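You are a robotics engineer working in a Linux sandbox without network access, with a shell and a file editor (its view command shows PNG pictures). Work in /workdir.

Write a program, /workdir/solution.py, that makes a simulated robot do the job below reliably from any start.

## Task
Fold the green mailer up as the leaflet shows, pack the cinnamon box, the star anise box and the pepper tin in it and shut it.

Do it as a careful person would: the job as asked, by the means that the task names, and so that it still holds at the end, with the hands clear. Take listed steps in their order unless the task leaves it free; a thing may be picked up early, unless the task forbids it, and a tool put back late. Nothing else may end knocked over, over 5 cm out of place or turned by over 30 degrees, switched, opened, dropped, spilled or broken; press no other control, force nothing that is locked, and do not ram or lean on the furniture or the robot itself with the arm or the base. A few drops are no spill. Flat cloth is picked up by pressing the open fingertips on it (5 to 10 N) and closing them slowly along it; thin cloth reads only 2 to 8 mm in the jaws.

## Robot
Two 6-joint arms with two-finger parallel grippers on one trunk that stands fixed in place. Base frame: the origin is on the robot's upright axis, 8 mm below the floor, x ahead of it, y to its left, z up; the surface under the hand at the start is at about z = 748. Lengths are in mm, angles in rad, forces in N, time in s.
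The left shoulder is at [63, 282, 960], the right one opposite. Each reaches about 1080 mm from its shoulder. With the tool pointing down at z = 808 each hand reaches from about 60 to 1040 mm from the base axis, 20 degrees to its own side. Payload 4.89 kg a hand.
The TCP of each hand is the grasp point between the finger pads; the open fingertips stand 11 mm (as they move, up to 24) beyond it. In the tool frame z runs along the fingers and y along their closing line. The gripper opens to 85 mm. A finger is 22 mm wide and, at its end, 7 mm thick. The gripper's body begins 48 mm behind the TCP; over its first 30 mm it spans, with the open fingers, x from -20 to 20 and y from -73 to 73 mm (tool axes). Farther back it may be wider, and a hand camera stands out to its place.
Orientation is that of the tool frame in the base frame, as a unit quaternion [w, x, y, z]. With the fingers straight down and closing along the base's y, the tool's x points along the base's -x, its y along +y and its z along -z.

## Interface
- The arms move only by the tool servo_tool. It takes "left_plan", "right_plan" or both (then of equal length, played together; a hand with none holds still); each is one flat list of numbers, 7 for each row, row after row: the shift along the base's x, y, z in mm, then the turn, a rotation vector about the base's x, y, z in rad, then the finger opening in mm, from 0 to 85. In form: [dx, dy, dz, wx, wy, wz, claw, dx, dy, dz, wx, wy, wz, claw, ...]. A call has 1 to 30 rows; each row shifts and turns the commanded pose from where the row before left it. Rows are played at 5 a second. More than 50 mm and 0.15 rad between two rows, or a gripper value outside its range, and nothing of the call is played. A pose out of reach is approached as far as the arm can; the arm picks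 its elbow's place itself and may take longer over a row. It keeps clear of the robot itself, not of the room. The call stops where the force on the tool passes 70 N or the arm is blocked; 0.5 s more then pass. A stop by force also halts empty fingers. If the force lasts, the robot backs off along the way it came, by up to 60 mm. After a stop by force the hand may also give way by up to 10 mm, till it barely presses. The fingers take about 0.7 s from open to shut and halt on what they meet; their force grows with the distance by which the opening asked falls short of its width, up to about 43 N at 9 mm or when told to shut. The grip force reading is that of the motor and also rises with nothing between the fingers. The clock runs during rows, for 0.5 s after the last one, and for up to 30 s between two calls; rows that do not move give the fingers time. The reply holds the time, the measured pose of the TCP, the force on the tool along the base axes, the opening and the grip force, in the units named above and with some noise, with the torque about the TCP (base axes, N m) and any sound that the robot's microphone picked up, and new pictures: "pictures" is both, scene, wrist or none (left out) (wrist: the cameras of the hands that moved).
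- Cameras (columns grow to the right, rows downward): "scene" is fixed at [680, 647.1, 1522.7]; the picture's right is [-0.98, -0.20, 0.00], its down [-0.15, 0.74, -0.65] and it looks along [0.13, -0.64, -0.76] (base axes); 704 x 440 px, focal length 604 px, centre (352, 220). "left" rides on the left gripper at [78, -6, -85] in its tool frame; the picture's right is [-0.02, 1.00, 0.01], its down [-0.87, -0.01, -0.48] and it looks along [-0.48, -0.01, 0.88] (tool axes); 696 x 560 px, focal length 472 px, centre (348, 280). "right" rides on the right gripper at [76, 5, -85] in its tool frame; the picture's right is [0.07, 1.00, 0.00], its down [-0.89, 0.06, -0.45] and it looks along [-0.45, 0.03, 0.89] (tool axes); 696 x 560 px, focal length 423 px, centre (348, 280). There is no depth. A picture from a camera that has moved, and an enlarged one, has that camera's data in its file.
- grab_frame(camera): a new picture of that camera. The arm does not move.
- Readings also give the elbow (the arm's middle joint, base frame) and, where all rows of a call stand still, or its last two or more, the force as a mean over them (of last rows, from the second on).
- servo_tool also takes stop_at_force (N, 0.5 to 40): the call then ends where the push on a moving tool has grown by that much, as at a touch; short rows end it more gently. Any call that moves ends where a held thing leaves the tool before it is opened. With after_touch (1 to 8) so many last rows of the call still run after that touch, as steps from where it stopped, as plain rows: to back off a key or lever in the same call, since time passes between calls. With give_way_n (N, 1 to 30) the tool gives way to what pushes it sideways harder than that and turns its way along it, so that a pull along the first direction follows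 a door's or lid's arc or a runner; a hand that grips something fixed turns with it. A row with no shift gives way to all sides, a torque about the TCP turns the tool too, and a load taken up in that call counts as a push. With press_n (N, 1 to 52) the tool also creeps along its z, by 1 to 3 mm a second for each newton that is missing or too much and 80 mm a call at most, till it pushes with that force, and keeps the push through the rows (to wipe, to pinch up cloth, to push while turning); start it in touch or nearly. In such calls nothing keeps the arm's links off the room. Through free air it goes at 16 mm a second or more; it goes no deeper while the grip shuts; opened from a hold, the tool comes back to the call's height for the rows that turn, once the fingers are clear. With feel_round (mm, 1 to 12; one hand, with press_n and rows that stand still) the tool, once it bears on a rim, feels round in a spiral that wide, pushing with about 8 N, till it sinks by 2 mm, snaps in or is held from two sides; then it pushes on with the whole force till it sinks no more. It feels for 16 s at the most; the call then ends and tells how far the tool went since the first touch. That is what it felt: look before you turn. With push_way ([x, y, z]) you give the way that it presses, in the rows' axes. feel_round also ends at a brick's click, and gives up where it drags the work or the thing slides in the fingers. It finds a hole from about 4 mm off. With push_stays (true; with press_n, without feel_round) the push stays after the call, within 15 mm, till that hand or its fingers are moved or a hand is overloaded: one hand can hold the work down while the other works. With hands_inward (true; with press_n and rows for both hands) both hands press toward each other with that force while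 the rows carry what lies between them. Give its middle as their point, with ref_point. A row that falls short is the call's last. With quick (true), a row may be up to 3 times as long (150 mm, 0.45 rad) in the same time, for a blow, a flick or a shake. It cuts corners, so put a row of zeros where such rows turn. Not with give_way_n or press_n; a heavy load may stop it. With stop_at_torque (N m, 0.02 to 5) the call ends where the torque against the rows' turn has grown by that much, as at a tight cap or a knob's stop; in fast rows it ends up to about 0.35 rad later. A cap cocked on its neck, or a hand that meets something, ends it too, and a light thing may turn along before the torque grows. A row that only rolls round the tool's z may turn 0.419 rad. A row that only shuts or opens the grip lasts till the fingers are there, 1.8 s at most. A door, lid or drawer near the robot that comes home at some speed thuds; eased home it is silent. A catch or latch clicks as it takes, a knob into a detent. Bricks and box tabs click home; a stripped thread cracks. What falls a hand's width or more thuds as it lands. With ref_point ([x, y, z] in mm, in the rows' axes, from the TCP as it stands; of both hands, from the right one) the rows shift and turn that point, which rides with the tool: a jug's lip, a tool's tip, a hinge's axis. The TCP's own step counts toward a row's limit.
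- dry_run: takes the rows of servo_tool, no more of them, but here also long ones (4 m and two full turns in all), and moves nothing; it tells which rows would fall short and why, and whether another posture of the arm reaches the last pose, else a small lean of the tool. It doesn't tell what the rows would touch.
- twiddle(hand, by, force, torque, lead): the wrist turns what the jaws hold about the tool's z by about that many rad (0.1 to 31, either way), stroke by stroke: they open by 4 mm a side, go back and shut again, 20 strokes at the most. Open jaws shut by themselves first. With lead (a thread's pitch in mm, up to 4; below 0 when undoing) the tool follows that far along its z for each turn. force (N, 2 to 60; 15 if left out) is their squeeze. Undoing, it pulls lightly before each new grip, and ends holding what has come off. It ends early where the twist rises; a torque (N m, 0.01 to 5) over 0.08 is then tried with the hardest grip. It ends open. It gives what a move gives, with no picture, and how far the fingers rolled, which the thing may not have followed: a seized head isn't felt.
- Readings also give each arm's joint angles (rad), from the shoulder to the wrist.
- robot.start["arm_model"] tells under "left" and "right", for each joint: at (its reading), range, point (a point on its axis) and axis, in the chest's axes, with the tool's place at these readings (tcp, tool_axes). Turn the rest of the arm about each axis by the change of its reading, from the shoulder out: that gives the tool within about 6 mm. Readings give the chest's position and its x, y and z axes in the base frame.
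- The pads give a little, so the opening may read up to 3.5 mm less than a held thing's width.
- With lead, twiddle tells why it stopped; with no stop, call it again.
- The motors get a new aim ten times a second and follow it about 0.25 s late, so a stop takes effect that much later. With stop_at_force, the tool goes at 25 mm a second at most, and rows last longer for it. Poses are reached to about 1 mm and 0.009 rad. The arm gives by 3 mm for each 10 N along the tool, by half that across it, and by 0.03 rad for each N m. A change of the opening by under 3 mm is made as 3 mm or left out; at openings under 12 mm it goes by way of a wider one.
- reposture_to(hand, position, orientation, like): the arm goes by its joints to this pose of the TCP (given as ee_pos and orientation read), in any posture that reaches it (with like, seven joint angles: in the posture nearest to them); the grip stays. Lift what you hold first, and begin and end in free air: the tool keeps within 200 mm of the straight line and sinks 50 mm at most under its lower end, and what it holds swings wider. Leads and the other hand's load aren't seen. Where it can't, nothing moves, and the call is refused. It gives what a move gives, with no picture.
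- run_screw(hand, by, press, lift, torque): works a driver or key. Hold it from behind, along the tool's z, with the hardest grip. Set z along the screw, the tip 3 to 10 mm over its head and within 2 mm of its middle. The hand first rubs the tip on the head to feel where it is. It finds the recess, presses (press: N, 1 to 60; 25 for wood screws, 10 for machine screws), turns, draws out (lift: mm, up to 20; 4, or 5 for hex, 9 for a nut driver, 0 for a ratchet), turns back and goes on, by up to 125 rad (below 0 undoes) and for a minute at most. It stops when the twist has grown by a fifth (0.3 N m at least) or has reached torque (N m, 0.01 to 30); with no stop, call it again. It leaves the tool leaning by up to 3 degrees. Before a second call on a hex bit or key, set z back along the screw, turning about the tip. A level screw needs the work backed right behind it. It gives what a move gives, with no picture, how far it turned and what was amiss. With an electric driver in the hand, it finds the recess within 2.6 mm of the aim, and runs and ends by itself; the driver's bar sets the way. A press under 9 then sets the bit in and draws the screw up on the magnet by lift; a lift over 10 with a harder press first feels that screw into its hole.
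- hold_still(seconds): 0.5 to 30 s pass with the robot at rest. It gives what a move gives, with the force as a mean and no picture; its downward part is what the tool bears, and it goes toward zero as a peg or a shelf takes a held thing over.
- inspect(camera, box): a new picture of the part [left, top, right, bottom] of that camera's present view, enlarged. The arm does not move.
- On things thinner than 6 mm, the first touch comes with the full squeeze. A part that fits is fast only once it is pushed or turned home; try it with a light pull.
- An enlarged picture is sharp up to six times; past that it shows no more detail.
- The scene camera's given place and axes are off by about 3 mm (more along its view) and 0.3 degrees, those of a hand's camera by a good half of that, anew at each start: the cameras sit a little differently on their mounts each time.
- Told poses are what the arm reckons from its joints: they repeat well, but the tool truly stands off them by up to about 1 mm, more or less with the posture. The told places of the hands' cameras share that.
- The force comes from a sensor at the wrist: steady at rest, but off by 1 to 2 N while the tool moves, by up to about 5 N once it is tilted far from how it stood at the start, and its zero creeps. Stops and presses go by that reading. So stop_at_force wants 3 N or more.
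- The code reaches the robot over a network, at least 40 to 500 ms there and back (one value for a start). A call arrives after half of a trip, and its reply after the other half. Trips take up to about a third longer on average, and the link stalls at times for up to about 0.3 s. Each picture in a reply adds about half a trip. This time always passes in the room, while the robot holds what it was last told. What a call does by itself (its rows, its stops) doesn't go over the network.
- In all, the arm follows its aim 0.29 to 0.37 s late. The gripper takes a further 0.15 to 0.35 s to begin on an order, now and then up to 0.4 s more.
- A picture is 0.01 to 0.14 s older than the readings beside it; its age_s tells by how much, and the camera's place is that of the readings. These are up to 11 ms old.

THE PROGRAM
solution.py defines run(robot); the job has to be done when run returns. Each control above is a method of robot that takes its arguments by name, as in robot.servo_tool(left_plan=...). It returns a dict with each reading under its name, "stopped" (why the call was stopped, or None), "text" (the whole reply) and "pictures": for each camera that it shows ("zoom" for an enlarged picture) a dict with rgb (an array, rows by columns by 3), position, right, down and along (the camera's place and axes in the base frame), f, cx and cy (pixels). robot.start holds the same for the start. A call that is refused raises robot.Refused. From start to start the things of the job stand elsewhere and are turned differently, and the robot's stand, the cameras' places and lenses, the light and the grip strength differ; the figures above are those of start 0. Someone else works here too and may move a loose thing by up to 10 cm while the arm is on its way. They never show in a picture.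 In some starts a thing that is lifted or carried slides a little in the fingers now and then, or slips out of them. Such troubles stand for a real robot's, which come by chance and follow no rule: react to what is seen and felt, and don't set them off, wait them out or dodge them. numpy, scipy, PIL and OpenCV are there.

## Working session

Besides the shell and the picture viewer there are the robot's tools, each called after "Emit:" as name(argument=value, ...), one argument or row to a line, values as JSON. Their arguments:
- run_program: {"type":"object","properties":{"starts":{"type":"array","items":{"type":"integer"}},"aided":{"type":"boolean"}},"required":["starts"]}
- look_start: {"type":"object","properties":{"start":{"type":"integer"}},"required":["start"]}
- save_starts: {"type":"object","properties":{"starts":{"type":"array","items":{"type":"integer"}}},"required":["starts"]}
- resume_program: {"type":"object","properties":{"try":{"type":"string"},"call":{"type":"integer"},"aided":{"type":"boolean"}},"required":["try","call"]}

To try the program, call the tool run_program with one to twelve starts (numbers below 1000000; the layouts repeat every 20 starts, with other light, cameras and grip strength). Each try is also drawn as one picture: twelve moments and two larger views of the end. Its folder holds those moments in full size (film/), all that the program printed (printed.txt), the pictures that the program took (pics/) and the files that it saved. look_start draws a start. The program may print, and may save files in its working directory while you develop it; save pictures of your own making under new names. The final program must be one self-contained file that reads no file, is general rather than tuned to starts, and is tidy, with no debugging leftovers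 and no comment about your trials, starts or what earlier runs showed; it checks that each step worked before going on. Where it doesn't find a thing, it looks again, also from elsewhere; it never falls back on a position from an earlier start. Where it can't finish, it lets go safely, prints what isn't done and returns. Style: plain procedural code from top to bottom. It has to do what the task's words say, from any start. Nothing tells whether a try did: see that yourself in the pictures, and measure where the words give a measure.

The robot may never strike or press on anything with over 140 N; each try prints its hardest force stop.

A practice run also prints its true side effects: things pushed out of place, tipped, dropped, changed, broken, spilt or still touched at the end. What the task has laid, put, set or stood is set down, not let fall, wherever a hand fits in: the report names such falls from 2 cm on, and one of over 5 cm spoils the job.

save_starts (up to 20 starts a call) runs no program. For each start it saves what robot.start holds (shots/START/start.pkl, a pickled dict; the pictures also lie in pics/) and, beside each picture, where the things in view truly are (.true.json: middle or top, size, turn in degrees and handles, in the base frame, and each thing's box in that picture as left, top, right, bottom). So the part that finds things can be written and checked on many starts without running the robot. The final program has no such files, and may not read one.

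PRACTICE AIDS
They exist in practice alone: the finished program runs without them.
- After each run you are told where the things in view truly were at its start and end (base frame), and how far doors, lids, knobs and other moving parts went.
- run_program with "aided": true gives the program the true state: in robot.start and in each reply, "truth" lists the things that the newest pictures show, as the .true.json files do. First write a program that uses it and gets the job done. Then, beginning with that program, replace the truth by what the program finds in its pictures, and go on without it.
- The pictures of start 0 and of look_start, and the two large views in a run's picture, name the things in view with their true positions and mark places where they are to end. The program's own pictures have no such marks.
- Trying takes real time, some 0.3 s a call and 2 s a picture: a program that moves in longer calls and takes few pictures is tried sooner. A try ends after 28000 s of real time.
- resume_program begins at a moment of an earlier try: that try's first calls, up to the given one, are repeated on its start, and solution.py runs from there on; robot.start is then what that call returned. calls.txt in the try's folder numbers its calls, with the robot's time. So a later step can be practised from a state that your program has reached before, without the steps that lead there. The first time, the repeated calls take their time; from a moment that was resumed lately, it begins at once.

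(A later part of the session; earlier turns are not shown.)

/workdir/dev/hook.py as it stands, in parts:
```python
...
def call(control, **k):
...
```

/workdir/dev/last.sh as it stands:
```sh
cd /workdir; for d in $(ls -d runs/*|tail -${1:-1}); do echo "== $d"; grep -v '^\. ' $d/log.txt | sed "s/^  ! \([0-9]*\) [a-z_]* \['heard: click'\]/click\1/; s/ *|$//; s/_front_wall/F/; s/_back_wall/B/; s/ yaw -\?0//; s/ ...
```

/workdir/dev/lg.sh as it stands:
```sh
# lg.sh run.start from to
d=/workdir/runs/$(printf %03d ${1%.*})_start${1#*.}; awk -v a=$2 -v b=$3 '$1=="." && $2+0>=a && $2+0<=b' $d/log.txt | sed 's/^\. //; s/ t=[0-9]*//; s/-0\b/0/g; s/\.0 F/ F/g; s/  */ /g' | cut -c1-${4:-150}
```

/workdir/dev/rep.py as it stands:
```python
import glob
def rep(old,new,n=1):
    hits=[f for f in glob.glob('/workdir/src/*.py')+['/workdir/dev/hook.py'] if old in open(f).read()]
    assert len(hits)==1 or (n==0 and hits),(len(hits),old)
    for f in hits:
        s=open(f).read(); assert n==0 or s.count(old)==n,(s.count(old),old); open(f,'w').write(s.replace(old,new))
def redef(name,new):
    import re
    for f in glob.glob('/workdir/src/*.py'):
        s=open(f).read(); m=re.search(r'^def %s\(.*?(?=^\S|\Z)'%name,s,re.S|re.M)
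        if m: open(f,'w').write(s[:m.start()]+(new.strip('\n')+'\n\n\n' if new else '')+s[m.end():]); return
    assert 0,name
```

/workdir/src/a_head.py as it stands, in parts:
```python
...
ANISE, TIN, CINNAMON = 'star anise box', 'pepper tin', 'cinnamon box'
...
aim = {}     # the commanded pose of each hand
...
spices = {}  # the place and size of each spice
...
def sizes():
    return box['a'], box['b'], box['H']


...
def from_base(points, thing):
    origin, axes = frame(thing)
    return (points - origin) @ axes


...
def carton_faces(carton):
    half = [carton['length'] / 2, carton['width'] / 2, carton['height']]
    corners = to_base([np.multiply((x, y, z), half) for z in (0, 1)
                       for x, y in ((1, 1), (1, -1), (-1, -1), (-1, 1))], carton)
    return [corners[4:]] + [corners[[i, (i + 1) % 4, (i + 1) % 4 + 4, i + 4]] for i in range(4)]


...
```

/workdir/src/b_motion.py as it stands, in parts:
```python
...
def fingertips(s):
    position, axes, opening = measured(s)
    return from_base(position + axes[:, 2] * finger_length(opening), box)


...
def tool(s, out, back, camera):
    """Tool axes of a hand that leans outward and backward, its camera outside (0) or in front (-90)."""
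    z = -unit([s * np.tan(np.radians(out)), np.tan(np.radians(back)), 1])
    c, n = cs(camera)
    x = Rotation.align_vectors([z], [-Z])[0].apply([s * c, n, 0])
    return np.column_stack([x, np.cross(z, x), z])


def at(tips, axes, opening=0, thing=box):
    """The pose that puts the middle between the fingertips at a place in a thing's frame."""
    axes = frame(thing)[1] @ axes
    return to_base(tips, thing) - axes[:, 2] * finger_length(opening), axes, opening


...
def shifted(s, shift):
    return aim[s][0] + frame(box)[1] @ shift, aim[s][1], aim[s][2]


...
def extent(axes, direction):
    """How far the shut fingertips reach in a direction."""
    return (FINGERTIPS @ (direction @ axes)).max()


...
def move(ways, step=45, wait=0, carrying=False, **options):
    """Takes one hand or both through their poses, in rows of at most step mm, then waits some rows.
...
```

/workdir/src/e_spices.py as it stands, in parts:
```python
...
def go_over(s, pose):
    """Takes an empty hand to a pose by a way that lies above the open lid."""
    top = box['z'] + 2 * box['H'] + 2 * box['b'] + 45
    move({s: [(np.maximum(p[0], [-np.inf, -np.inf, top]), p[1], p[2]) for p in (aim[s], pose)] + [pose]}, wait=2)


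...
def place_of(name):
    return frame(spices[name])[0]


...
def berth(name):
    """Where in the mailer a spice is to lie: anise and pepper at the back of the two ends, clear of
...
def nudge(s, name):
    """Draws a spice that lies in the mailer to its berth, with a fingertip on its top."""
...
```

Emit:
resume_program(
  try="050_start114",
  call=322,
  aided=true,
)

```text
start 114: the program ran to its end; ended at 1122 s after 167 calls; force stops 0; side effects: cinnamon box was dropped, not set down; star anise box was dropped, not set down; pepper tin was dropped, not set down; cinnamon box was let fall 7 cm into its place; star anise box was let fall 9 cm into its place; pepper tin was let fall 10 cm into its place; picture: runs/054_start114/film.png
truly, at the start (base frame, mm): green mailer middle [662.0, 26.0, 732.0], turned -88.0 degrees; cinnamon box middle [748.0, -293.0, 740.0], turned 147.0 degrees; green mailer inside top [667.0, 26.0, 733.0], turned -88.0 degrees; star anise box middle [857.0, 236.0, 739.0], turned -5.0 degrees; pepper tin middle [625.0, 286.0, 739.0], turned 14.0 degrees; green mailer right inner wall middle [668.0, -168.0, 732.0], turned to -0.0 degrees (shut 90.0, open 0.0); green mailer right wall top middle [667.0, -134.0, 732.0], turned to -0.0 degrees (shut 90.0, open 0.0); green mailer left inner wall middle [656.0, 220.0, 732.0], turned to -0.0 degrees (shut 90.0, open 0.0); green mailer right front ear middle [582.0, -92.0, 732.0], turned to -0.0 degrees (shut 90.0, open 0.0); green mailer right outer wall middle [666.0, -100.0, 732.0], turned to -0.0 degrees (shut 90.0, open 0.0); green mailer left wall top middle [657.0, 187.0, 732.0], turned to -0.0 degrees (shut 90.0, open 0.0); green mailer left outer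 wall middle [658.0, 153.0, 732.0], turned to -0.0 degrees (shut 90.0, open 0.0); green mailer left front ear middle [575.0, 139.0, 732.0], turned to -0.0 degrees (shut 90.0, open 0.0); green mailer right back ear middle [749.0, -87.0, 732.0], turned to 0.0 degrees (shut 90.0, open 0.0); green mailer left back ear middle [742.0, 144.0, 732.0], turned to 0.0 degrees (shut 90.0, open 0.0); green mailer front wall middle [578.0, 24.0, 732.0], turned to 0.0 degrees (shut 90.0, open 0.0)
truly, at the end (base frame, mm): green mailer middle [653.0, 20.0, 732.0], turned -91.0 degrees; star anise box middle [654.0, -9.0, 742.0], turned 8.0 degrees; green mailer right wall top middle [652.0, -72.0, 793.0], turned to 90.8 degrees (shut 90.0, open 0.0); green mailer left wall top middle [653.0, 112.0, 793.0], turned to 90.6 degrees (shut 90.0, open 0.0); green mailer right lid wing middle [647.0, -63.0, 789.0], turned to 92.2 degrees (shut 90.0, open 0.0); green mailer left lid wing middle [649.0, 103.0, 789.0], turned to 92.5 degrees (shut 90.0, open 0.0); green mailer tuck flap middle [604.0, 20.0, 800.0], turned to 103.6 degrees (shut 90.0, open 0.0); green mailer right outer wall middle [652.0, -76.0, 763.0], turned to 89.6 degrees (shut 90.0, open 0.0); green mailer left outer wall middle [654.0, 116.0, 763.0], turned to 89.6 degrees (shut 90.0, open 0.0); green mailer right inner wall middle [652.0, -69.0, 763.0], turned to 88.6 degrees (shut 90.0, open 0.0); green mailer left inner wall middle [653.0, 109.0, 763.0], turned to 88.7 degrees (shut 90.0, open 0.0); green mailer lid middle [656.0, 20.0, 811.0], turned to 69.8 degrees (shut 90.0, open 0.0); green mailer front wall middle [598.0, 20.0, 762.0], turned to 89.5 degrees (shut 90.0, open 0.0); green mailer back wall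 middle [706.0, 19.0, 763.0], turned to 91.1 degrees (shut 90.0, open 0.0)
truly, parts that move: green mailer right inner wall turns from 90 (shut) to 0 (open) degrees: -0 at the start, -0 to 88.6 on the way, 88.6 at the end; green mailer right wall top turns from 90 (shut) to 0 (open) degrees: -0 at the start, -0 to 94.4 on the way, 90.8 at the end; green mailer left inner wall turns from 90 (shut) to 0 (open) degrees: -0 at the start, -0 to 88.7 on the way, 88.7 at the end; green mailer right front ear turns from 90 (shut) to 0 (open) degrees: -0 at the start, -0 to -0 on the way, -0 at the end; green mailer right outer wall turns from 90 (shut) to 0 (open) degrees: -0 at the start, -0 to 89.6 on the way, 89.6 at the end; green mailer left wall top turns from 90 (shut) to 0 (open) degrees: -0 at the start, -0 to 93.4 on the way, 90.6 at the end; green mailer left outer wall turns from 90 (shut) to 0 (open) degrees: -0 at the start, -0 to 89.6 on the way, 89.6 at the end; green mailer left front ear turns from 90 (shut) to 0 (open) degrees: -0 at the start, -0 to 89.5 on the way, 89.5 at the end
```

```bash
cd /workdir && sh dev/last.sh 1; grep "nudge:" runs/054_start114/log.txt | cut -c1-90
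```

```text
== runs/054_start114
  lay_in 325 -1 star -298 170 51 40 18 true -298 170 10 0
  MOVED 331 star 662 -6 839 > 661 -12 742 rel 35 31 107
  ! 332 lay_in ['heard: thud']
  DROP star anise box at 24 2 109 lies 29 1 13 yaw 9
  nudge 340 1 star 29 2 50 41 18 true 29 0 13 0
  nudge 345 1 star 29 4 50 41 18 true 30 3 13 0
  nudge 350 1 star 29 5 51 41 18 true 30 3 13 0;pack star @322 bw=90 fw=90 lfe=90 liw=86 low=90 lwt=93 riw=85 row=90 rwt=94 | lies 29 1 10 yaw 9 aim 45 22
  lay_in 362 -1 pepp -356 24 46 43 18 true -356 24 10 0
  MOVED 368 pepp 672 50 840 > 671 40 742 rel 34 -45 103
  ! 369 lay_in ['heard: thud']
  DROP pepper tin at -36 4 111 lies -26 3 13 yaw 6
  nudge 377 -1 pepp -26 2 46 44 18 true -26 2 13 0;pack pepp @359  | lies -46 26 10 aim -48 25
  lay_in 389 1 cinn 312 154 70 29 18 true 312 154 11 0
  MOVED 395 cinn 656 -41 832 > 653 -62 747 rel -9 -20 108 tilt 90
  DROP cinnamon box at 56 -31 101 lies 76 -14 18 tilt 90
  nudge 404 1 cinn 78 -5 67 22 18 true 76 -14 18 90
  nudge 409 1 cinn 77 -8 70 21 18 true 77 -14 18 90
  nudge 414 1 cinn 77 -7 69 22 18 true 77 -14 18 90;pack cinn @386  | lies 77 -13 15 tilt 90 aim -0 4;fold_wing 1 @423 rlw=92;fold_flap @438 tf=52;fold_wing -1 @455 llw=93
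  MOVED 482 cinn 643 -56 745 > 638 -57 746 rel 74 -16 92 tilt 90;shut_lid @469 l=71 tf=104 |l 87/70 tf 86/104;end t=1121;
. 342 nudge:11 t=795 R[29 3 23] w0.0 F[1 1 2]  box -0 -0 0
. 343 nudge:13 t=797 R[34 8 24] w0.0 F[1 -0 5]  box 1 2 0
. 347 nudge:11 t=808 R[29 6 23] w0.0 F[0 1 2]  box 1 2 0
. 348 nudge:13 t=809 R[30 4 23] w0.0 F[1 0 5]  box 1 2 0
. 352 nudge:11 t=820 R[30 6 24] w0.0 F[0 1 2]  box 1 2 0
. 353 nudge:13 t=822 R[39 15 24] w0.0 F[1 -0 4]  box 3 7 0
. 379 nudge:11 t=874 L[-26 2 23] w0.0 F[0 -0 1]  box 0 -0 -0
. 380 nudge:13 t=877 L[-46 25 25] w0.0 F[1 -1 5]  box 0 -0 -0
. 406 nudge:11 t=928 R[72 -5 34] w0.0 F[0 1 3]  box 0 -0 -0
. 407 nudge:13 t=933 R[1 3 31] w0.0 F[0 1 1]  box 0 -0 -0
. 411 nudge:11 t=944 R[73 -8 34] w0.0 F[0 1 3]  box 0 -0 -0
. 412 nudge:13 t=949 R[1 4 31] w0.0 F[1 1 1]  box 0 -0 -0
. 416 nudge:11 t=960 R[72 -7 34] w0.0 F[1 1 3]  box 0 -0 -0
. 417 nudge:13 t=965 R[1 4 31] w0.0 F[0 0 1]  box 0 -0 -0
```

```bash
cd /workdir && for d in runs/04[4-9]* runs/050*; do h=$(grep -o "abH \[[^]]*\]" $d/log.txt | head -1); l=$(grep "^\. [0-9]* shut_lid" $d/log.txt | tail -3 | head -1 | cut -c1-110); [ -n "$l" ] && echo "$d $h $l"; done | head -20; sh dev/lg.sh 54.114 470 488
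```

```text
runs/045_start2 abH [90.5 56.6 61.3] . 422 shut_lid:26 t=971 R[0 -40 63] w42.0 F[1 -2 8]  box 1 -5 -0
runs/046_start3  . 434 shut_lid:26 t=908   box -1 -3 0
runs/047_start11 abH [91.3 54.9 53.1] . 474 shut_lid:26 t=1118 R[-0 -36 55] w42.4 F[-0 1 11]  box -2 -3 0
runs/047_start12 abH [89.6 53.5 57.2] . 443 shut_lid:26 t=976   box 0 -1 0
runs/047_start57 abH [90.8 55.5 55.4] . 455 shut_lid:26 t=1142 R[1 -35 57] w42.4 F[1 -1 9] l=91 tf=89 box -0 -2 -0
runs/047_start7 abH [80.7 55.7 57.5] . 445 shut_lid:26 t=942 R[-1 -37 60] w42.9 F[2 -2 11]  box -1 -3 -0
runs/047_start8 abH [84.9 56.1 52.9] . 440 shut_lid:26 t=1150   box -1 -2 -0
runs/048_start100 abH [94.5 52.6 52.1] . 423 shut_lid:26 t=970 R[-2 -33 55] w42.3 F[1 -1 10]  box -0 -2 0
runs/048_start101 abH [94.1 55.5 54.6] . 455 shut_lid:26 t=1141 R[2 -36 57] w42.5 F[1 -1 10]  box 1 -3 -0
runs/048_start109 abH [90.  53.9 60.6] . 448 shut_lid:26 t=978   box -1 -1 1
runs/048_start113 abH [86.  50.6 53.1] . 450 shut_lid:26 t=972 R[-0 -34 55] w42.4 F[1 -1 12]  box 0 -4 -0
runs/050_start115 abH [89.8 51.5 53.1] . 439 shut_lid:26 t=1086 R[1 -32 55] w41.5 F[0 -0 8]  box -0 -2 0
runs/050_start116 abH [86.1 56.9 63.3] . 442 shut_lid:26 t=1049 R[-1 -38 65] w40.6 F[1 -2 9]  box -1 -3 -0
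runs/050_start118 abH [85.2 51.4 52.3] . 478 shut_lid:27 t=1226 R[0 -33 72] w41.3 F[0 -1 1] L[5 71 38] w0.0 F[-1 0 -4] l=76 tf=56 box -0 -1 -0
runs/050_start119 abH [95.3 55.8 59.4] . 439 shut_lid:26 t=987   box -0 -4 -0
runs/050_start124 abH [89.6 51.5 53.8] . 448 shut_lid:26 t=1001 R[-0 -33 56] w42.2 F[1 0 8]  box -0 -3 -0
runs/050_start130 abH [86.5 49.7 52.5] . 484 shut_lid:26 t=1016 R[2 -31 55] w41.9 F[0 -2 9]  box 1 -4 0
470 shut_lid:18 R[2 69 192] w58.3 F[0 0 1] L[-185 92 61] w0 F[0 -2 2] box 0 0 0
471 shut_lid:20 R[3 -11 127] w58.3 F[-1 -1 4] l=43 tf=78 box 0 0 0
472 shut_lid:21 L[6 65 47] w0 F[0 2 3] box 0 0 0
473 shut_lid:24 R[3 -19 111] w49.3 F[0 -3 4] l=51 tf=94 box 0 0 0
474 shut_lid:24 R[3 -19 99] w40.3 F[-1 -2 4] l=54 tf=118 box -1 0 0
475 shut_lid:24 R[3 -21 90] w38.4 F[-1 -1 4] l=57 tf=122 box 0 -1 0
476 shut_lid:24 R[3 -26 83] w40.9 F[0 -1 4] l=63 tf=115 box 0 -1 0
477 shut_lid:24 R[3 -28 80] w40 F[0 -1 5] l=67 box 0 -1 0
478 shut_lid:26 R[2 -31 87] w40.9 F[0 5 13] l=68 tf=104 box 0 -2 0
479 shut_lid:26 R[2 -30 85] w41.9 F[0 8 28] box 0 -2 0
480 shut_lid:26 R[3 -29 83] w45.9 F[2 9 36] box 0 -2 0
481 shut_lid:26 R[2 -27 81] w47.1 F[3 10 41] l=71 tf=111 box -1 -2 0
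482 shut_lid:27 R[2 -27 81] w47.1 F[3 10 41] box -1 -2 0
483 shut_lid:28 R[3 -37 87] w41.5 F[0 0 1] L[6 76 46] w0 F[-1 -2 2] tf=104 box 0 -6 -1
484 shut_lid:28 R[0 -36 120] w41.5 F[-1 0 0] L[5 89 46] w0 F[-1 -2 2] box 0 -6 -1
485 shut_lid:29 R[80 -35 159] w41.5 F[0 0 1] L[-55 89 146] w0 F[0 -2 2] box 0 -6 -1
486 look:2 R[80 -35 159] w41.5 F[0 0 0] L[-55 89 145] w0 F[0 -2 1] box 0 -6 -1
487 look:6 R[162 -114 245] w85 F[-1 0 0] L[-162 -116 245] w85 F[0 0 1] box 0 -6 -1grep: runs/049_start4/log.txt: No such file or directory
grep: runs/049_start4/log.txt: No such file or directory
```

```bash
cd /workdir && cat > /tmp/e.py <<'EOF'
import sys; sys.path.insert(0,'dev')
from rep import rep, redef
redef('nudge', '''def nudge(s, name):
    """Brings a spice in the mailer nearer to its berth: a carton is pushed, the tin is drawn by its top."""
    a, b, H = sizes()

    def finger(place, z):
        x, y = np.clip(place[:2], [24 - a, 16 - b], [a - 24, b - 16])
        axes = tool(1, -x / 4, -(y + 30) / 3.5, -90)
        return at([x, y, z + extent(axes, -Z)], axes)

    start, goal = from_base(place_of(name), box), berth(name)
    if name != TIN:
        way = np.sign(goal - start) * (X if abs(goal[0] - start[0]) > 5 else Y)
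        rear = ((start - from_base(np.vstack(carton_faces(spices[name])), box)) @ way).max() + 12
        start, goal = start - (rear + 3) * way, start + ((goal - start) @ way - rear) * way
    go_over(s, finger(start, H + 25))
    move({s: finger(start, 7)}, step=4, stop_at_force=3)
    z = fingertips(s)[2] - extent(aim[s][1], -Z) + (-2 if name == TIN else 2)
    move({s: [finger(start, z), finger(goal, z)]}, step=3, stop_at_force=12)
''')
rep("""    call('hold_still', seconds=3)
    move({1: shifted(1, 60 * Z), -1: shifted(-1, 25 * Y)}, step=8)
    move({1: shifted(1, [80, 0, 40]), -1: shifted(-1, [-60, 0, 100])})
""", """    call('hold_still', seconds=3)
    home = fingertips(1)[2] < H + 5
    move({1: shifted(1, 60 * Z), -1: shifted(-1, 25 * Y)}, step=8)
    move({1: shifted(1, [80, 0, 40]), -1: shifted(-1, [-60, 0, 100])})
    if not home:
        raise RuntimeError('the lid did not go down to the rim')
""")
EOF
python3 /tmp/e.py; python3 dev/build.py; cat dev/odd.sh dev/build.py
```

```text
# only the unusual lines of the last n runs
cd /workdir; for d in $(ls -d runs/*|tail -${1:-1}); do echo "== ${d#runs/} $(tail -1 $d/log.txt)"; grep -v '^\. ' $d/log.txt | grep -v "heard: click" | grep 'AGAIN\|^  ' | sed 's/; the commanded.*//; s/, approached as far as the arm can//' | cut -c1-160; done
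"""build.py [final] | [last=<title part>] [from=<run>.<start>:<title part>] [try=k] [tries=n] [add=file]"""
import sys,glob
A=dict(a.split('=') if '=' in a else (a,1) for a in sys.argv[1:])
src=''.join(open(f).read() for f in sorted(glob.glob('/workdir/src/*.py')))
if 'final' not in A:
    res=None
    if 'from' in A:
        n,t=A['from'].split(':'); n,st=n.split('.'); d='/workdir/runs/%03d_start%s'%(int(n),st)
        res=[e for e in map(eval,open(d+'/states.txt')) if t in e[0]][int(A.get('try',0))]; print('resume',d.split('/')[-1],'call',res[2])
    if 'add' in A: src+=open(A['add']).read()
    src+=open('/workdir/dev/hook.py').read()+'_RESUME = %r\n_LAST = %r\n_TRIES = %s\n_TABLE = %r\n'%(res,A.get('last'),A.get('tries',9),res and d+'/table.pkl')
open('/workdir/solution.py','w').write(src); compile(src,'s','exec')
```

Emit:
run_program(
  starts=[118,114,117,121],
  aided=true,
)

```text
start 118: the program ran to its end; ended at 1552 s after 614 calls; force stops 2, the hardest at 74 N; side effects: none; picture: runs/055_start118/film.png
truly, at the start (base frame, mm): green mailer middle [381.0, -8.0, 735.0], turned -80.0 degrees; green mailer inside top [385.0, -7.0, 736.0], turned -80.0 degrees; star anise box middle [500.0, 264.0, 743.0], turned -19.0 degrees; pepper tin middle [419.0, -268.0, 742.0], turned -146.0 degrees; mailer leaflet middle [832.0, -79.0, 866.0], turned -88.0 degrees; green mailer right lid wing middle [548.0, -72.0, 735.0], turned to 0.0 degrees (shut 90.0, open 0.0); green mailer left lid wing middle [516.0, 109.0, 735.0], turned to 0.0 degrees (shut 90.0, open 0.0); green mailer right back ear middle [474.0, -97.0, 735.0], turned to 0.0 degrees (shut 90.0, open 0.0); green mailer left back ear middle [438.0, 107.0, 735.0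], turned to 0.0 degrees (shut 90.0, open 0.0); green mailer right inner wall middle [411.0, -175.0, 735.0], turned to -0.0 degrees (shut 90.0, open 0.0); green mailer left inner wall middle [351.0, 159.0, 735.0], turned to -0.0 degrees (shut 90.0, open 0.0); green mailer right wall top middle [406.0, -147.0, 735.0], turned to -0.0 degrees (shut 90.0, open 0.0); green mailer tuck flap middle [603.0, 31.0, 735.0], turned to -0.0 degrees (shut 90.0, open 0.0); green mailer left wall top middle [356.0, 130.0, 735.0], turned to -0.0 degrees (shut 90.0, open 0.0); green mailer right outer wall middle [400.0, -117.0, 735.0], turned to -0.0 degrees (shut 90.0, open 0.0)
truly, at the end (base frame, mm): green mailer middle [369.0, -159.0, 735.0], turned -89.0 degrees; pepper tin middle [343.0, -109.0, 745.0], turned -151.0 degrees; green mailer right wall top middle [370.0, -241.0, 787.0], turned to 94.2 degrees (shut 90.0, open 0.0); green mailer left wall top middle [368.0, -78.0, 787.0], turned to 93.8 degrees (shut 90.0, open 0.0); green mailer right lid wing middle [367.0, -232.0, 780.0], turned to 93.2 degrees (shut 90.0, open 0.0); green mailer left lid wing middle [366.0, -89.0, 780.0], turned to 97.8 degrees (shut 90.0, open 0.0); green mailer right outer wall middle [370.0, -244.0, 761.0], turned to 89.5 degrees (shut 90.0, open 0.0); green mailer left outer wall middle [368.0, -75.0, 761.0], turned to 89.5 degrees (shut 90.0, open 0.0); green mailer right inner wall middle [370.0, -237.0, 762.0], turned to 85.0 degrees (shut 90.0, open 0.0); green mailer left inner wall middle [368.0, -82.0, 762.0], turned to 85.4 degrees (shut 90.0, open 0.0); green mailer lid middle [370.0, -159.0, 799.0], turned to 75.8 degrees (shut 90.0, open 0.0); green mailer tuck flap middle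 [322.0, -160.0, 787.0], turned to 100.7 degrees (shut 90.0, open 0.0); green mailer front wall middle [318.0, -160.0, 761.0], turned to 90.0 degrees (shut 90.0, open 0.0); green mailer back wall middle [419.0, -159.0, 761.0], turned to 91.3 degrees (shut 90.0, open 0.0)
truly, parts that move: green mailer right lid wing turns from 90 (shut) to 0 (open) degrees: 0 at the start, 0 to 172 on the way, 93.2 at the end; green mailer left lid wing turns from 90 (shut) to 0 (open) degrees: 0 at the start, 0 to 172 on the way, 97.8 at the end; green mailer right back ear turns from 90 (shut) to 0 (open) degrees: 0 at the start, -42.6 to 172 on the way, 89.4 at the end; green mailer left back ear turns from 90 (shut) to 0 (open) degrees: 0 at the start, -42.6 to 172 on the way, 89.4 at the end; green mailer right inner wall turns from 90 (shut) to 0 (open) degrees: -0 at the start, -0 to 109.5 on the way, 85 at the end; green mailer left inner wall turns from 90 (shut) to 0 (open) degrees: -0 at the start, -0 to 108.3 on the way, 85.4 at the end; green mailer right wall top turns from 90 (shut) to 0 (open) degrees: -0 at the start, -0 to 98.7 on the way, 94.2 at the end; green mailer tuck flap turns from 90 (shut) to 0 (open) degrees: -0 at the start, -0 to 123.6 on the way, 100.7 at the end
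Trouble in trying to fold the tuck flap: stopped in row 12 (right hand): the force on the tool passed its limit at 71 N (the readings are from after the stop); the commanded pose is now the measured one
Trouble in trying to fold the tuck flap: stopped in row 12 (right hand): the force on the tool passed its limit at 74 N (the readings are from after the stop); the commanded pose is now the measured one
Trouble in trying to fold the left wing: the front wall is not between the fingers
Trouble in trying to shut the lid: the lid did not go down to the rim
Trouble in trying to shut the lid: the lid did not go down to the rim
Trouble in trying to shut the lid: the lid did not go down to the rim
Stopped, since the tries to shut the lid failed. Not done: shut the lid

start 114: the program ran to its end; ended at 1024 s after 443 calls; force stops 0; side effects: none; picture: runs/055_start114/film.png
truly, at the start (base frame, mm): green mailer middle [662.0, 26.0, 732.0], turned -88.0 degrees; cinnamon box middle [748.0, -293.0, 740.0], turned 147.0 degrees; green mailer inside top [667.0, 26.0, 733.0], turned -88.0 degrees; star anise box middle [857.0, 236.0, 739.0], turned -5.0 degrees; pepper tin middle [625.0, 286.0, 739.0], turned 14.0 degrees; green mailer right inner wall middle [668.0, -168.0, 732.0], turned to -0.0 degrees (shut 90.0, open 0.0); green mailer right wall top middle [667.0, -134.0, 732.0], turned to -0.0 degrees (shut 90.0, open 0.0); green mailer left inner wall middle [656.0, 220.0, 732.0], turned to -0.0 degrees (shut 90.0, open 0.0); green mailer right front ear middle [582.0, -92.0, 732.0], turned to -0.0 degrees (shut 90.0, open 0.0); green mailer right outer wall middle [666.0, -100.0, 732.0], turned to -0.0 degrees (shut 90.0, open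 0.0); green mailer left wall top middle [657.0, 187.0, 732.0], turned to -0.0 degrees (shut 90.0, open 0.0); green mailer left outer wall middle [658.0, 153.0, 732.0], turned to -0.0 degrees (shut 90.0, open 0.0); green mailer left front ear middle [575.0, 139.0, 732.0], turned to -0.0 degrees (shut 90.0, open 0.0); green mailer right back ear middle [749.0, -87.0, 732.0], turned to 0.0 degrees (shut 90.0, open 0.0); green mailer left back ear middle [742.0, 144.0, 732.0], turned to 0.0 degrees (shut 90.0, open 0.0); green mailer front wall middle [578.0, 24.0, 732.0], turned to 0.0 degrees (shut 90.0, open 0.0)
truly, at the end (base frame, mm): green mailer right wall top middle [658.0, -71.0, 793.0], turned to 90.0 degrees (shut 90.0, open 0.0); green mailer left wall top middle [658.0, 114.0, 793.0], turned to 90.8 degrees (shut 90.0, open 0.0); green mailer right front ear middle [627.0, -71.0, 761.0], turned to 89.5 degrees (shut 90.0, open 0.0); green mailer left front ear middle [627.0, 114.0, 761.0], turned to 89.5 degrees (shut 90.0, open 0.0); green mailer right lid wing middle [659.0, -62.0, 768.0], turned to 92.3 degrees (shut 90.0, open 0.0); green mailer left lid wing middle [659.0, 105.0, 768.0], turned to 92.0 degrees (shut 90.0, open 0.0); green mailer right outer wall middle [658.0, -74.0, 763.0], turned to 89.6 degrees (shut 90.0, open 0.0); green mailer left outer wall middle [658.0, 117.0, 763.0], turned to 89.6 degrees (shut 90.0, open 0.0); green mailer right inner wall middle [658.0, -67.0, 763.0], turned to 89.3 degrees (shut 90.0, open 0.0); green mailer left inner wall middle [658.0, 110.0, 763.0], turned to 88.5 degrees (shut 90.0, open 0.0); green mailer lid middle [658.0, 22.0, 791.0], turned to 91.3 degrees (shut 90.0, open 0.0); green mailer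 front wall middle [603.0, 22.0, 762.0], turned to 89.2 degrees (shut 90.0, open 0.0); green mailer tuck flap middle [606.0, 22.0, 761.0], turned to 88.3 degrees (shut 90.0, open 0.0); green mailer back wall middle [711.0, 21.0, 763.0], turned to 91.2 degrees (shut 90.0, open 0.0)
truly, parts that move: green mailer right inner wall turns from 90 (shut) to 0 (open) degrees: -0 at the start, -0 to 109.3 on the way, 89.3 at the end; green mailer right wall top turns from 90 (shut) to 0 (open) degrees: -0 at the start, -0 to 98.3 on the way, 90 at the end; green mailer left inner wall turns from 90 (shut) to 0 (open) degrees: -0 at the start, -0 to 109.1 on the way, 88.5 at the end; green mailer right front ear turns from 90 (shut) to 0 (open) degrees: -0 at the start, -13.8 to 172 on the way, 89.5 at the end; green mailer right outer wall turns from 90 (shut) to 0 (open) degrees: -0 at the start, -0.1 to 90.5 on the way, 89.6 at the end; green mailer left wall top turns from 90 (shut) to 0 (open) degrees: -0 at the start, -0.5 to 98 on the way, 90.8 at the end; green mailer left outer wall turns from 90 (shut) to 0 (open) degrees: -0 at the start, -0 to 90.8 on the way, 89.6 at the end; green mailer left front ear turns from 90 (shut) to 0 (open) degrees: -0 at the start, -13.8 to 171.7 on the way, 89.5 at the end

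start 117: the program ran to its end; ended at 1006 s after 449 calls; force stops 0; side effects: none; picture: runs/055_start117/film.png
truly, at the start (base frame, mm): green mailer middle [760.0, 12.0, 734.0], turned -160.0 degrees; cinnamon box middle [926.0, 184.0, 742.0], turned 139.0 degrees; green mailer inside top [762.0, 8.0, 735.0], turned -160.0 degrees; star anise box middle [528.0, -204.0, 741.0], turned 165.0 degrees; pepper tin middle [840.0, 263.0, 742.0], turned 31.0 degrees; green mailer right lid wing middle [722.0, -177.0, 734.0], turned to 0.0 degrees (shut 90.0, open 0.0); green mailer right front ear middle [628.0, 52.0, 734.0], turned to -0.0 degrees (shut 90.0, open 0.0); green mailer right back ear middle [683.0, -102.0, 734.0], turned to 0.0 degrees (shut 90.0, open 0.0); green mailer front wall middle [732.0, 90.0, 734.0], turned to 0.0 degrees (shut 90.0, open 0.0); green mailer tuck flap middle [841.0, -217.0, 734.0], turned to -0.0 degrees (shut 90.0, open 0.0); green mailer lid middle [815.0, -144.0, 734.0], turned to -0.0 degrees (shut 90.0, open 0.0); green mailer right inner wall middle [590.0, -49.0, 734.0], turned to -0.0 degrees (shut 90.0, open 0.0); green mailer right wall top middle [619.0, -38.0, 734.0], turned to -0.0 degrees (shut 90.0, open 0.0); green mailer back wall middle [788.0, -67.0, 734.0], turned to -0.0 degrees (shut 90.0, open 0.0); green mailer right outer wall middle [648.0, -28.0, 734.0], turned to -0.0 degrees (shut 90.0, open 0.0); green mailer left front ear middle [837.0, 126.0, 734.0], turned to -0.0 degrees (shut 90.0, open 0.0)
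truly, at the end (base frame, mm): green mailer left wall top middle [697.0, 67.0, 789.0], turned to 94.2 degrees (shut 90.0, open 0.0); green mailer right wall top middle [696.0, -107.0, 789.0], turned to 91.7 degrees (shut 90.0, open 0.0); green mailer left outer wall middle [697.0, 71.0, 762.0], turned to 89.5 degrees (shut 90.0, open 0.0); green mailer left lid wing middle [698.0, 58.0, 767.0], turned to 92.4 degrees (shut 90.0, open 0.0); green mailer right outer wall middle [696.0, -111.0, 762.0], turned to 89.5 degrees (shut 90.0, open 0.0); green mailer right lid wing middle [698.0, -98.0, 767.0], turned to 93.7 degrees (shut 90.0, open 0.0); green mailer left inner wall middle [697.0, 64.0, 762.0], turned to 85.0 degrees (shut 90.0, open 0.0); green mailer right inner wall middle [696.0, -104.0, 762.0], turned to 87.6 degrees (shut 90.0, open 0.0); green mailer front wall middle [641.0, -20.0, 761.0], turned to 89.3 degrees (shut 90.0, open 0.0); green mailer lid middle [697.0, -20.0, 787.0], turned to 91.3 degrees (shut 90.0, open 0.0); green mailer tuck flap middle [644.0, -20.0, 760.0], turned to 88.2 degrees (shut 90.0, open 0.0); green mailer back wall middle [751.0, -20.0, 762.0], turned to 91.1 degrees (shut 90.0, open 0.0)
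truly, parts that move: green mailer right lid wing turns from 90 (shut) to 0 (open) degrees: 0 at the start, -1.2 to 172 on the way, 93.7 at the end; green mailer right front ear turns from 90 (shut) to 0 (open) degrees: -0 at the start, -9 to 172 on the way, 89.5 at the end; green mailer right back ear turns from 90 (shut) to 0 (open) degrees: 0 at the start, -23.3 to 172 on the way, 89.5 at the end; green mailer front wall turns from 90 (shut) to 0 (open) degrees: 0 at the start, 0 to 140.7 on the way, 89.3 at the end; green mailer tuck flap turns from 90 (shut) to 0 (open) degrees: -0 at the start, -0.8 to 118.1 on the way, 88.2 at the end; green mailer lid turns from 90 (shut) to 0 (open) degrees: -0 at the start, -29.3 to 91.3 on the way, 91.3 at the end; green mailer right inner wall turns from 90 (shut) to 0 (open) degrees: -0 at the start, -0 to 100.2 on the way, 87.6 at the end; green mailer right wall top turns from 90 (shut) to 0 (open) degrees: -0 at the start, -0 to 98 on the way, 91.7 at the end

start 121: the program ran to its end; ended at 1034 s after 467 calls; force stops 0; side effects: none; picture: runs/055_start121/film.png
truly, at the start (base frame, mm): green mailer middle [675.0, -47.0, 737.0], turned 58.0 degrees; cinnamon box middle [544.0, 247.0, 743.0], turned -175.0 degrees; green mailer inside top [671.0, -44.0, 738.0], turned 58.0 degrees; star anise box middle [827.0, -248.0, 745.0], turned -85.0 degrees; pepper tin middle [691.0, 184.0, 744.0], turned 67.0 degrees; green mailer left inner wall middle [579.0, -201.0, 737.0], turned to 0.0 degrees (shut 90.0, open 0.0); green mailer left wall top middle [594.0, -176.0, 737.0], turned to -0.0 degrees (shut 90.0, open 0.0); green mailer left outer wall middle [611.0, -150.0, 737.0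], turned to -0.0 degrees (shut 90.0, open 0.0); green mailer left front ear middle [683.0, -187.0, 737.0], turned to -0.0 degrees (shut 90.0, open 0.0); green mailer left back ear middle [546.0, -100.0, 737.0], turned to 0.0 degrees (shut 90.0, open 0.0); green mailer right lid wing middle [590.0, 127.0, 737.0], turned to 0.0 degrees (shut 90.0, open 0.0); green mailer left lid wing middle [482.0, -46.0, 737.0], turned to 0.0 degrees (shut 90.0, open 0.0); green mailer right back ear middle [667.0, 93.0, 737.0], turned to 0.0 degrees (shut 90.0, open 0.0); green mailer front wall middle [745.0, -91.0, 737.0], turned to 0.0 degrees (shut 90.0, open 0.0); green mailer back wall middle [605.0, -3.0, 737.0], turned to -0.0 degrees (shut 90.0, open 0.0); green mailer lid middle [536.0, 40.0, 737.0], turned to -0.0 degrees (shut 90.0, open 0.0)
truly, at the end (base frame, mm): green mailer left wall top middle [523.0, 71.0, 791.0], turned to 90.9 degrees (shut 90.0, open 0.0); green mailer right wall top middle [530.0, -110.0, 791.0], turned to 91.0 degrees (shut 90.0, open 0.0); green mailer right lid wing middle [531.0, -101.0, 769.0], turned to 91.9 degrees (shut 90.0, open 0.0); green mailer left lid wing middle [525.0, 62.0, 769.0], turned to 92.6 degrees (shut 90.0, open 0.0); green mailer right outer wall middle [530.0, -113.0, 764.0], turned to 89.5 degrees (shut 90.0, open 0.0); green mailer left outer wall middle [523.0, 75.0, 764.0], turned to 89.5 degrees (shut 90.0, open 0.0); green mailer right inner wall middle [530.0, -106.0, 765.0], turned to 88.3 degrees (shut 90.0, open 0.0); green mailer left inner wall middle [523.0, 67.0, 765.0], turned to 88.4 degrees (shut 90.0, open 0.0); green mailer lid middle [527.0, -19.0, 789.0], turned to 91.5 degrees (shut 90.0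, open 0.0); green mailer front wall middle [471.0, -21.0, 764.0], turned to 89.5 degrees (shut 90.0, open 0.0); green mailer tuck flap middle [474.0, -21.0, 763.0], turned to 88.0 degrees (shut 90.0, open 0.0); green mailer back wall middle [581.0, -17.0, 764.0], turned to 91.0 degrees (shut 90.0, open 0.0)
truly, parts that move: green mailer left inner wall turns from 90 (shut) to 0 (open) degrees: 0 at the start, 0 to 101.9 on the way, 88.4 at the end; green mailer left wall top turns from 90 (shut) to 0 (open) degrees: -0 at the start, -0.4 to 95.5 on the way, 90.9 at the end; green mailer left outer wall turns from 90 (shut) to 0 (open) degrees: -0 at the start, -0.1 to 91.2 on the way, 89.5 at the end; green mailer left front ear turns from 90 (shut) to 0 (open) degrees: -0 at the start, -12 to 171.7 on the way, 89.5 at the end; green mailer left back ear turns from 90 (shut) to 0 (open) degrees: 0 at the start, -24.3 to 172 on the way, 89.5 at the end; green mailer right lid wing turns from 90 (shut) to 0 (open) degrees: 0 at the start, -0.2 to 172 on the way, 91.9 at the end; green mailer left lid wing turns from 90 (shut) to 0 (open) degrees: 0 at the start, 0 to 172 on the way, 92.6 at the end; green mailer right back ear turns from 90 (shut) to 0 (open) degrees: 0 at the start, -24.3 to 172 on the way, 89.5 at the end
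```

```bash
cd /workdir && sh dev/odd.sh 4; grep -h -o "shut_lid.* @[0-9]* .*" runs/055*/log.txt
```

```text
== 055_start114 end t=1024
== 055_start117 end t=1005
== 055_start118 end t=1551
  ! 466 fold_flap stopped in row 12 (right hand): the force on the tool passed its limit at 71 N (the readings are from after th
  EXC RuntimeError('stopped in row 12 (right hand): the force on the tool passed its limit at 71 N (the readings are fold_flap:1193 move:251
  ! 480 fold_flap stopped in row 12 (right hand): the force on the tool passed its limit at 74 N (the readings are from after th
  EXC RuntimeError('stopped in row 12 (right hand): the force on the tool passed its limit at 74 N (the readings are fold_flap:1193 move:251
fold_flap AGAIN @474  |
fold_flap AGAIN AGAIN @488 l=13 |l -2/12 tf 40/69
  MOVED 506 star 509 -38 766 > 515 -37 746 rel 44 -101 21 tilt 0
  EXC RuntimeError('the front wall is not between the fingers') fold_wing:1165 hold_front_wall:1033
fold_wing -1 AGAIN @513 l=2 tf=61 llw=44 |tf 43/61
fold_wing -1 AGAIN AGAIN @528 llw=98 |tf 43/61
  MOVED 544 cinn 460 0 746 > 441 0 746 rel 1 9 120 tilt 0
  MOVED 544 star 468 -48 746 > 449 -49 746 rel 50 1 120 tilt 0
  MOVED 544 pepp 432 47 745 > 413 48 745 rel -47 36 121 tilt 0
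  MOVED 546 cinn 439 0 746 > 415 0 746 rel 2 27 116 tilt 0
  MOVED 546 star 447 -49 746 > 423 -49 746 rel 51 20 115 tilt 0
  MOVED 546 pepp 411 48 745 > 386 49 745 rel -48 55 118 tilt 0
  MOVED 551 pepp 388 49 745 > 383 51 745 rel -49 52 89 tilt 0
  MOVED 556 pepp 383 52 745 > 370 49 771 rel -48 55 95 tilt 0
  MOVED 557 pepp 370 49 771 > 370 -31 811 rel -48 55 95 tilt 0
  EXC RuntimeError('the lid did not go down to the rim') shut_lid:1233
  MOVED 558 cinn 399 -80 812 > 407 -80 746 rel 1 19 160 tilt 0
  MOVED 558 star 407 -130 812 > 414 -129 746 rel 51 13 160 tilt 0
  MOVED 558 pepp 370 -31 811 > 380 -30 745 rel -49 45 161 tilt 0
  MOVED 568 pepp 380 -30 745 > 374 -30 745 rel 114 -21 33 tilt 0
  MOVED 569 pepp 374 -30 745 > 369 -30 745 rel 118 -24 34 tilt 0
  MOVED 579 star 402 -129 746 > 353 -132 770 rel 54 26 95 tilt 6
  MOVED 579 pepp 369 -29 745 > 319 -30 772 rel -48 60 93 tilt 6
  MOVED 580 star 353 -132 770 > 355 -212 810 rel 55 25 96 tilt 5
  MOVED 580 pepp 319 -30 772 > 321 -110 813 rel -48 59 93 tilt 5
  EXC RuntimeError('the lid did not go down to the rim') shut_lid:1233
  MOVED 581 star 355 -212 810 > 354 -212 751 rel 54 26 94 tilt 7
  MOVED 581 pepp 321 -110 813 > 320 -110 754 rel -48 60 91 tilt 7
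  MOVED 582 star 354 -212 751 > 371 -212 746 rel 54 9 99 tilt 0
  MOVED 582 pepp 320 -110 754 > 338 -109 745 rel -49 42 100 tilt 0
shut_lid AGAIN @566 l=15 tf=58 | err 1 -6 -0 
  EXC RuntimeError('the lid did not go down to the rim') shut_lid:1233
shut_lid AGAIN AGAIN @590 l=76 tf=102 |
== 055_start121 end t=1034
shut_lid @424 l=90 tf=90 |
shut_lid @430 l=91 tf=88 | err 0 -2 0 
shut_lid @543 l=9 tf=69 | err 2 -6 0 
shut_lid AGAIN @566 l=15 tf=58 | err 1 -6 -0 
shut_lid AGAIN AGAIN @590 l=76 tf=102 |
shut_lid @448 l=92 tf=88 |
```

```bash
cd /workdir && grep -v '^\. ' runs/055_start118/log.txt | head -22 | cut -c1-150; sh dev/lg.sh 55.118 446 474;  grep "fold_flap" runs/050_start118/log.txt | cut -c1-140
```

```text
prepare @0  | site 386 -1 abH [85.3 51.4 52.3] off [ 0.8  0.4 -0.3 -0.8]
prise_front_wall @65 fw=30 |
crease_back_wall @90 fw=47 bw=27 |
raise_lid @109 bw=46 |
make_room @121  |
stand_back_wall @136 bw=152 lbe=-22 rbe=-22 |bw 93/152
stand_front_wall @150 fw=85 bw=91 |
fold_ears 1 @163 bw=73 rbe=97 rfe=94 |
fold_ears -1 @180 lbe=97 lfe=94 |
prise_side -1 @197 liw=21 |
raise_side -1 @215 low=41 |
  ! 254 roll_side ['heard: click']
roll_side -1 @233 fw=90 bw=91 low=89 lbe=90 lfe=90 liw=84 lwt=95 |
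prise_side 1 @262 riw=23 |
raise_side 1 @278 row=45 |
  ! 320 roll_side ['heard: click']
roll_side 1 @296 rbe=89 rfe=89 riw=84 rwt=95 row=89 |
pack star @328  | lies 42 16 11 yaw 0 tilt 0 aim 41 16
pack pepp @349  | lies -46 24 10 yaw 0 tilt 0 aim -46 23
pack cinn @370 tf=52 |tf 1/52 lies -2 8 11 yaw -1 tilt 0 aim -2 4
fold_wing 1 @446 rlw=93 |tf 1/52
  ! 466 fold_flap stopped in row 12 (right hand): the force on the tool passed its limit at 71 N (the readings are from after th
447 hold_front_wall:4 L[0 -53 28] w30.1 F[-2 1 -2] box 0 0 0
448 hold_front_wall:6 L[0 -51 28] w2.8 F[-2 1 -2] box 0 0 0
449 hold_front_wall:12 L[1 -51 28] w2.8 F[-3 -2 14] box 0 0 0
450 fold_wing:16 R[93 105 107] w48.3 F[-1 -3 3] L[1 -51 28] w2.8 F[-2 -2 13] box 0 0 0
451 fold_wing:17 R[50 39 106] w36.4 F[0 -3 5] L[1 -51 27] w3.1 F[-3 -1 13] rlw=134 box 0 0 0
452 fold_wing:18 R[47 49 107] w7.3 F[3 -2 6] L[1 -51 27] w3.1 F[-4 -1 12] rlw=172 box 0 0 0
453 fold_wing:19 R[146 46 106] w47.9 F[-1 -3 4] L[1 -51 27] w3.1 F[-4 -1 13] rlw=93 box 0 1 0
454 let_go:1 L[1 -52 30] w2.8 F[-2 0 -2] box 0 -1 0
455 let_go:2 L[1 -52 30] w30.1 F[-1 0 -1] box 0 -1 0
456 let_go:3 L[0 -81 65] w30.1 F[-1 0 -2] box 0 -1 0
457 look:2 R[146 46 106] w47.9 F[-1 -3 4] L[0 -81 77] w30.1 F[-2 1 -2] box 0 -1 0
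458 look:6 R[166 -62 267] w85 F[0 0 1] L[-164 -63 267] w85 F[-1 0 -1] box 0 -1 0
461 hold_front_wall:4 L[-29 -53 37] w50 F[-2 2 -3] box 0 -1 0
462 hold_front_wall:6 L[-29 -51 38] w2.8 F[-2 1 -3] box 0 0 0
463 hold_front_wall:12 L[-28 -51 37] w3.1 F[-3 -2 22] box 0 0 0
464 fold_flap:10 R[34 51 171] w50 F[-1 -2 3] L[-28 -51 37] w3.1 F[-3 -1 21] l=2 tf=71 box 0 0 0
465 fold_flap:12 R[34 51 172] w0 F[0 -2 2] L[-28 -50 37] w3.1 F[-4 -1 21] tf=69 box 0 0 0
466 fold_flap:13 R[37 96 161] w0 F[0 -2 9] l=0 tf=89 box 0 2 1
467 withdraw:8 R[38 95 165] w9.4 F[-2 -3 17] l=2 tf=86 box 0 2 0
468 withdraw:9 R[85 54 189] w11.9 F[-1 -2 4] tf=69 box 0 2 0
469 withdraw:8 L[-29 -50 37] w14.7 F[-3 2 -4] box 0 2 0
470 withdraw:9 L[-75 -50 88] w14.7 F[-2 2 -4] box 0 2 0
471 look:2 R[85 54 189] w11.9 F[-1 -2 4] L[-75 -50 88] w14.7 F[-2 2 -4] box 0 2 0
472 look:6 R[165 -62 268] w84.7 F[0 0 1] L[-165 -63 266] w85 F[-1 1 -2] box 0 2 0
. 396 fold_flap:10 t=1021 R[32 50 172] w50.0 F[0 -2 3] L[-29 -52 37] w3.1 F[-2 -1 20]  box 0 -1 0
. 397 fold_flap:12 t=1023 R[32 50 172] w2.8 F[-0 -2 4] L[-29 -52 37] w3.1 F[-2 -2 20] l=1 box 0 -1 0
. 398 fold_flap:13 t=1027 R[32 93 149] w3.1 F[-4 -11 34] L[-29 -51 36] w3.1 F[4 4 12] bw=84 liw=87 lwt=92 l=-26 tf=90 box 0 0 0
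. 399 fold_flap:14 t=1036 R[33 94 148] w2.8 F[-6 -10 36] L[-29 -51 36] w3.1 F[-2 0 18]  box 0 0 0
. 400 fold_flap:15 t=1039 R[33 26 163] w3.1 F[-2 -1 8] L[-29 -51 36] w3.1 F[0 1 16] bw=91 l=4 tf=56 box 0 0 0
. 401 fold_flap:16 t=1041 R[33 26 162] w39.9 F[-1 -3 5] L[-29 -51 36] w3.1 F[-1 0 16] l=-3 rwt=92 tf=53 box 0 0 0
. 402 fold_flap:17 t=1043 R[75 -10 184] w39.9 F[-2 -3 5] L[-29 -51 36] w3.1 F[-1 1 17]  box 0 0 0
fold_flap @392 tf=53 |
```

```bash
cd /workdir && sh dev/lg.sh 55.118 370 445 | cut -c1-110
```

```text
371 go_over:3 R[319 -63 290] w85 F[0 0 0] box 0 -1 0
372 go_over:3 L[-374 18 162] w85 F[1 -1 0] box 0 -1 0
374 pick:4 L[-374 -17 54] w57 F[-1 1 0] box 0 -1 0
376 pick:8 L[-375 -16 14] w57 F[0 0 0] box 0 -1 0
377 pick:9 L[-375 -16 10] w30.1 F[0 0 1] box 0 -1 0
378 pick:10 L[-375 -17 46] w30.1 F[0 0 0] box 0 -1 0
379 lay_in:15 L[-2 -19 76] w30.1 F[-1 0 -1] box 0 -1 0
380 lay_in:15 L[-2 -20 35] w30.1 F[-1 1 1] box 0 -1 0
381 lay_in:16 L[-2 -20 13] w30.1 F[-1 0 2] box 0 -1 0
382 lay_in:17 L[-2 -20 12] w33.6 F[-1 1 0] box 0 -1 0
383 lay_in:18 L[-2 -20 13] w39.5 F[-1 1 0] box 0 -1 0
384 lay_in:19 L[-2 -26 82] w39.5 F[0 1 -1] box 0 -1 0
385 go_over:3 L[-2 10 232] w84.7 F[1 0 0] box 0 -1 0
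387 go_over:3 L[-2 4 311] w84.7 F[0 0 0] box 0 -1 0
389 go_over:3 L[-320 -62 290] w84.7 F[1 0 -1] box 0 -1 0
390 go_over:3 R[383 1 312] w85 F[0 0 0] box 0 -1 0
392 go_over:3 R[384 129 304] w85 F[0 0 0] box 0 -1 0
394 go_over:3 R[153 2 311] w85 F[0 -1 -1] box 0 -1 0
396 go_over:3 R[319 -63 289] w85 F[0 0 0] box 0 -1 0
397 go_over:3 L[-5 9 232] w84.7 F[1 -1 0] box 0 -1 0
399 go_over:3 L[-1 35 85] w0 F[-1 1 4] tf=17 box 0 0 0
400 nudge:15 L[-1 36 84] w0 F[-1 0 2] tf=19 box 0 0 0 tilt 1
401 nudge:17 L[-3 34 85] w0 F[-1 1 0] tf=16 box 0 0 0
402 go_over:3 L[-3 19 229] w85 F[1 -1 0] tf=14 box 0 0 0
404 go_over:3 L[-3 13 308] w85 F[0 0 0] box 0 0 0
406 go_over:3 L[-320 -62 287] w85 F[0 1 0] box 0 0 0
407 go_over:3 R[384 0 309] w85 F[0 -1 -1] box 0 0 0
409 go_over:3 R[385 129 302] w85 F[0 0 1] box 0 0 0
411 go_over:3 R[154 1 309] w85 F[0 -1 0] box 0 0 0
413 go_over:3 R[319 -63 287] w85 F[1 0 0] box 0 0 0
414 go_over:3 L[-6 13 229] w85 F[1 0 0] box 0 0 0
416 go_over:3 L[-3 35 81] w0 F[-1 1 1] l=-1 tf=68 box 0 0 0 tilt 5
417 nudge:15 L[-3 35 54] w0 F[-1 1 1] tf=65 box 0 0 0
418 nudge:17 L[-2 36 56] w0 F[-1 1 0] box 0 0 0
419 go_over:3 L[-2 25 230] w84.7 F[0 -1 0] tf=52 box -1 0 0
421 go_over:3 L[-2 18 309] w85 F[0 -1 -1] box -1 0 0
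423 go_over:3 L[-320 -62 288] w85 F[0 0 -1] box -1 0 0
424 go_over:3 R[384 0 308] w85 F[-1 -1 0] box -1 0 0
426 go_over:3 R[384 129 301] w85 F[0 -1 0] box -1 0 0
428 go_over:3 R[154 1 309] w85 F[0 0 0] box -1 0 0
430 go_over:3 R[320 -63 287] w85 F[0 -1 0] box -1 0 0
431 go_over:3 L[-6 13 229] w85 F[1 0 0] box -1 0 0
433 go_over:3 L[-7 7 310] w85 F[1 0 -1] box -1 0 0
435 go_over:3 L[-3 11 230] w84.7 F[1 -1 0] box -1 0 0
437 go_over:3 L[-3 5 310] w85 F[1 -1 0] box -1 0 0
439 go_over:3 L[-3 11 230] w85 F[0 -1 0] box -1 0 0
441 go_over:3 L[-3 5 309] w85 F[0 0 -1] box -1 0 0
443 look:2 R[320 -63 287] w85 F[0 0 0] L[-3 5 309] w85 F[1 0 -1] box -1 0 0
444 look:6 R[165 -64 267] w85 F[1 -1 1] L[-164 -63 268] w85 F[-2 2 -1] box -1 0 0
```

```bash
cd /workdir && cat dev/snaps.py; ls runs/055_start118/pics | tail -70 | head -30 | tr '\n' ' '; ls runs/055_start118/snap3[89]*
```

```text
"""pairs the saved program state (snapNNN.pkl) with the pictures of a run"""
import glob,pickle,json,numpy as np
from PIL import Image
def pairs(d):
    S=sorted(glob.glob(d+'/snap*.pkl'),key=lambda f:int(f.split('snap')[-1][:-4])); P=sorted((f for f in glob.glob(d+'/pics/*.png') if not f.split('/')[-1].startswith('000_')),key=lambda f:int(f.split('/')[-1].split('_')[0]))
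    P=P[len(P)-len(S):]
    return [dict(pickle.load(open(s,'rb')),n=int(s.split('snap')[-1][:-4]),png=p) for s,p in zip(S,P)]
def reply(png):
    j=json.load(open(png[:-4]+'.json')); cam=png.split('_')[-1][:-4]
    from rect import loadpic
    return {'pictures':{cam:loadpic(png)}}
def program():
    return compile(''.join(open(f).read() for f in sorted(glob.glob('/workdir/src/*.py'))),'/workdir/solution.py','exec')
468_right.json 468_right.png 471_left.json 471_left.png 476_left.json 476_left.png 479_left.json 479_left.png 482_right.json 482_right.png 484_right.json 484_right.png 486_right.json 486_right.png 489_left.json 489_left.png 491_left.json 491_left.png 493_left.json 493_left.png 495_left.json 495_left.png 497_left.json 497_left.png 499_left.json 499_left.png 502_right.json 502_right.png 503_left.json 503_left.png runs/055_start118/snap386.pkl
runs/055_start118/snap388.pkl
runs/055_start118/snap391.pkl
runs/055_start118/snap393.pkl
runs/055_start118/snap395.pkl
runs/055_start118/snap398.pkl
```

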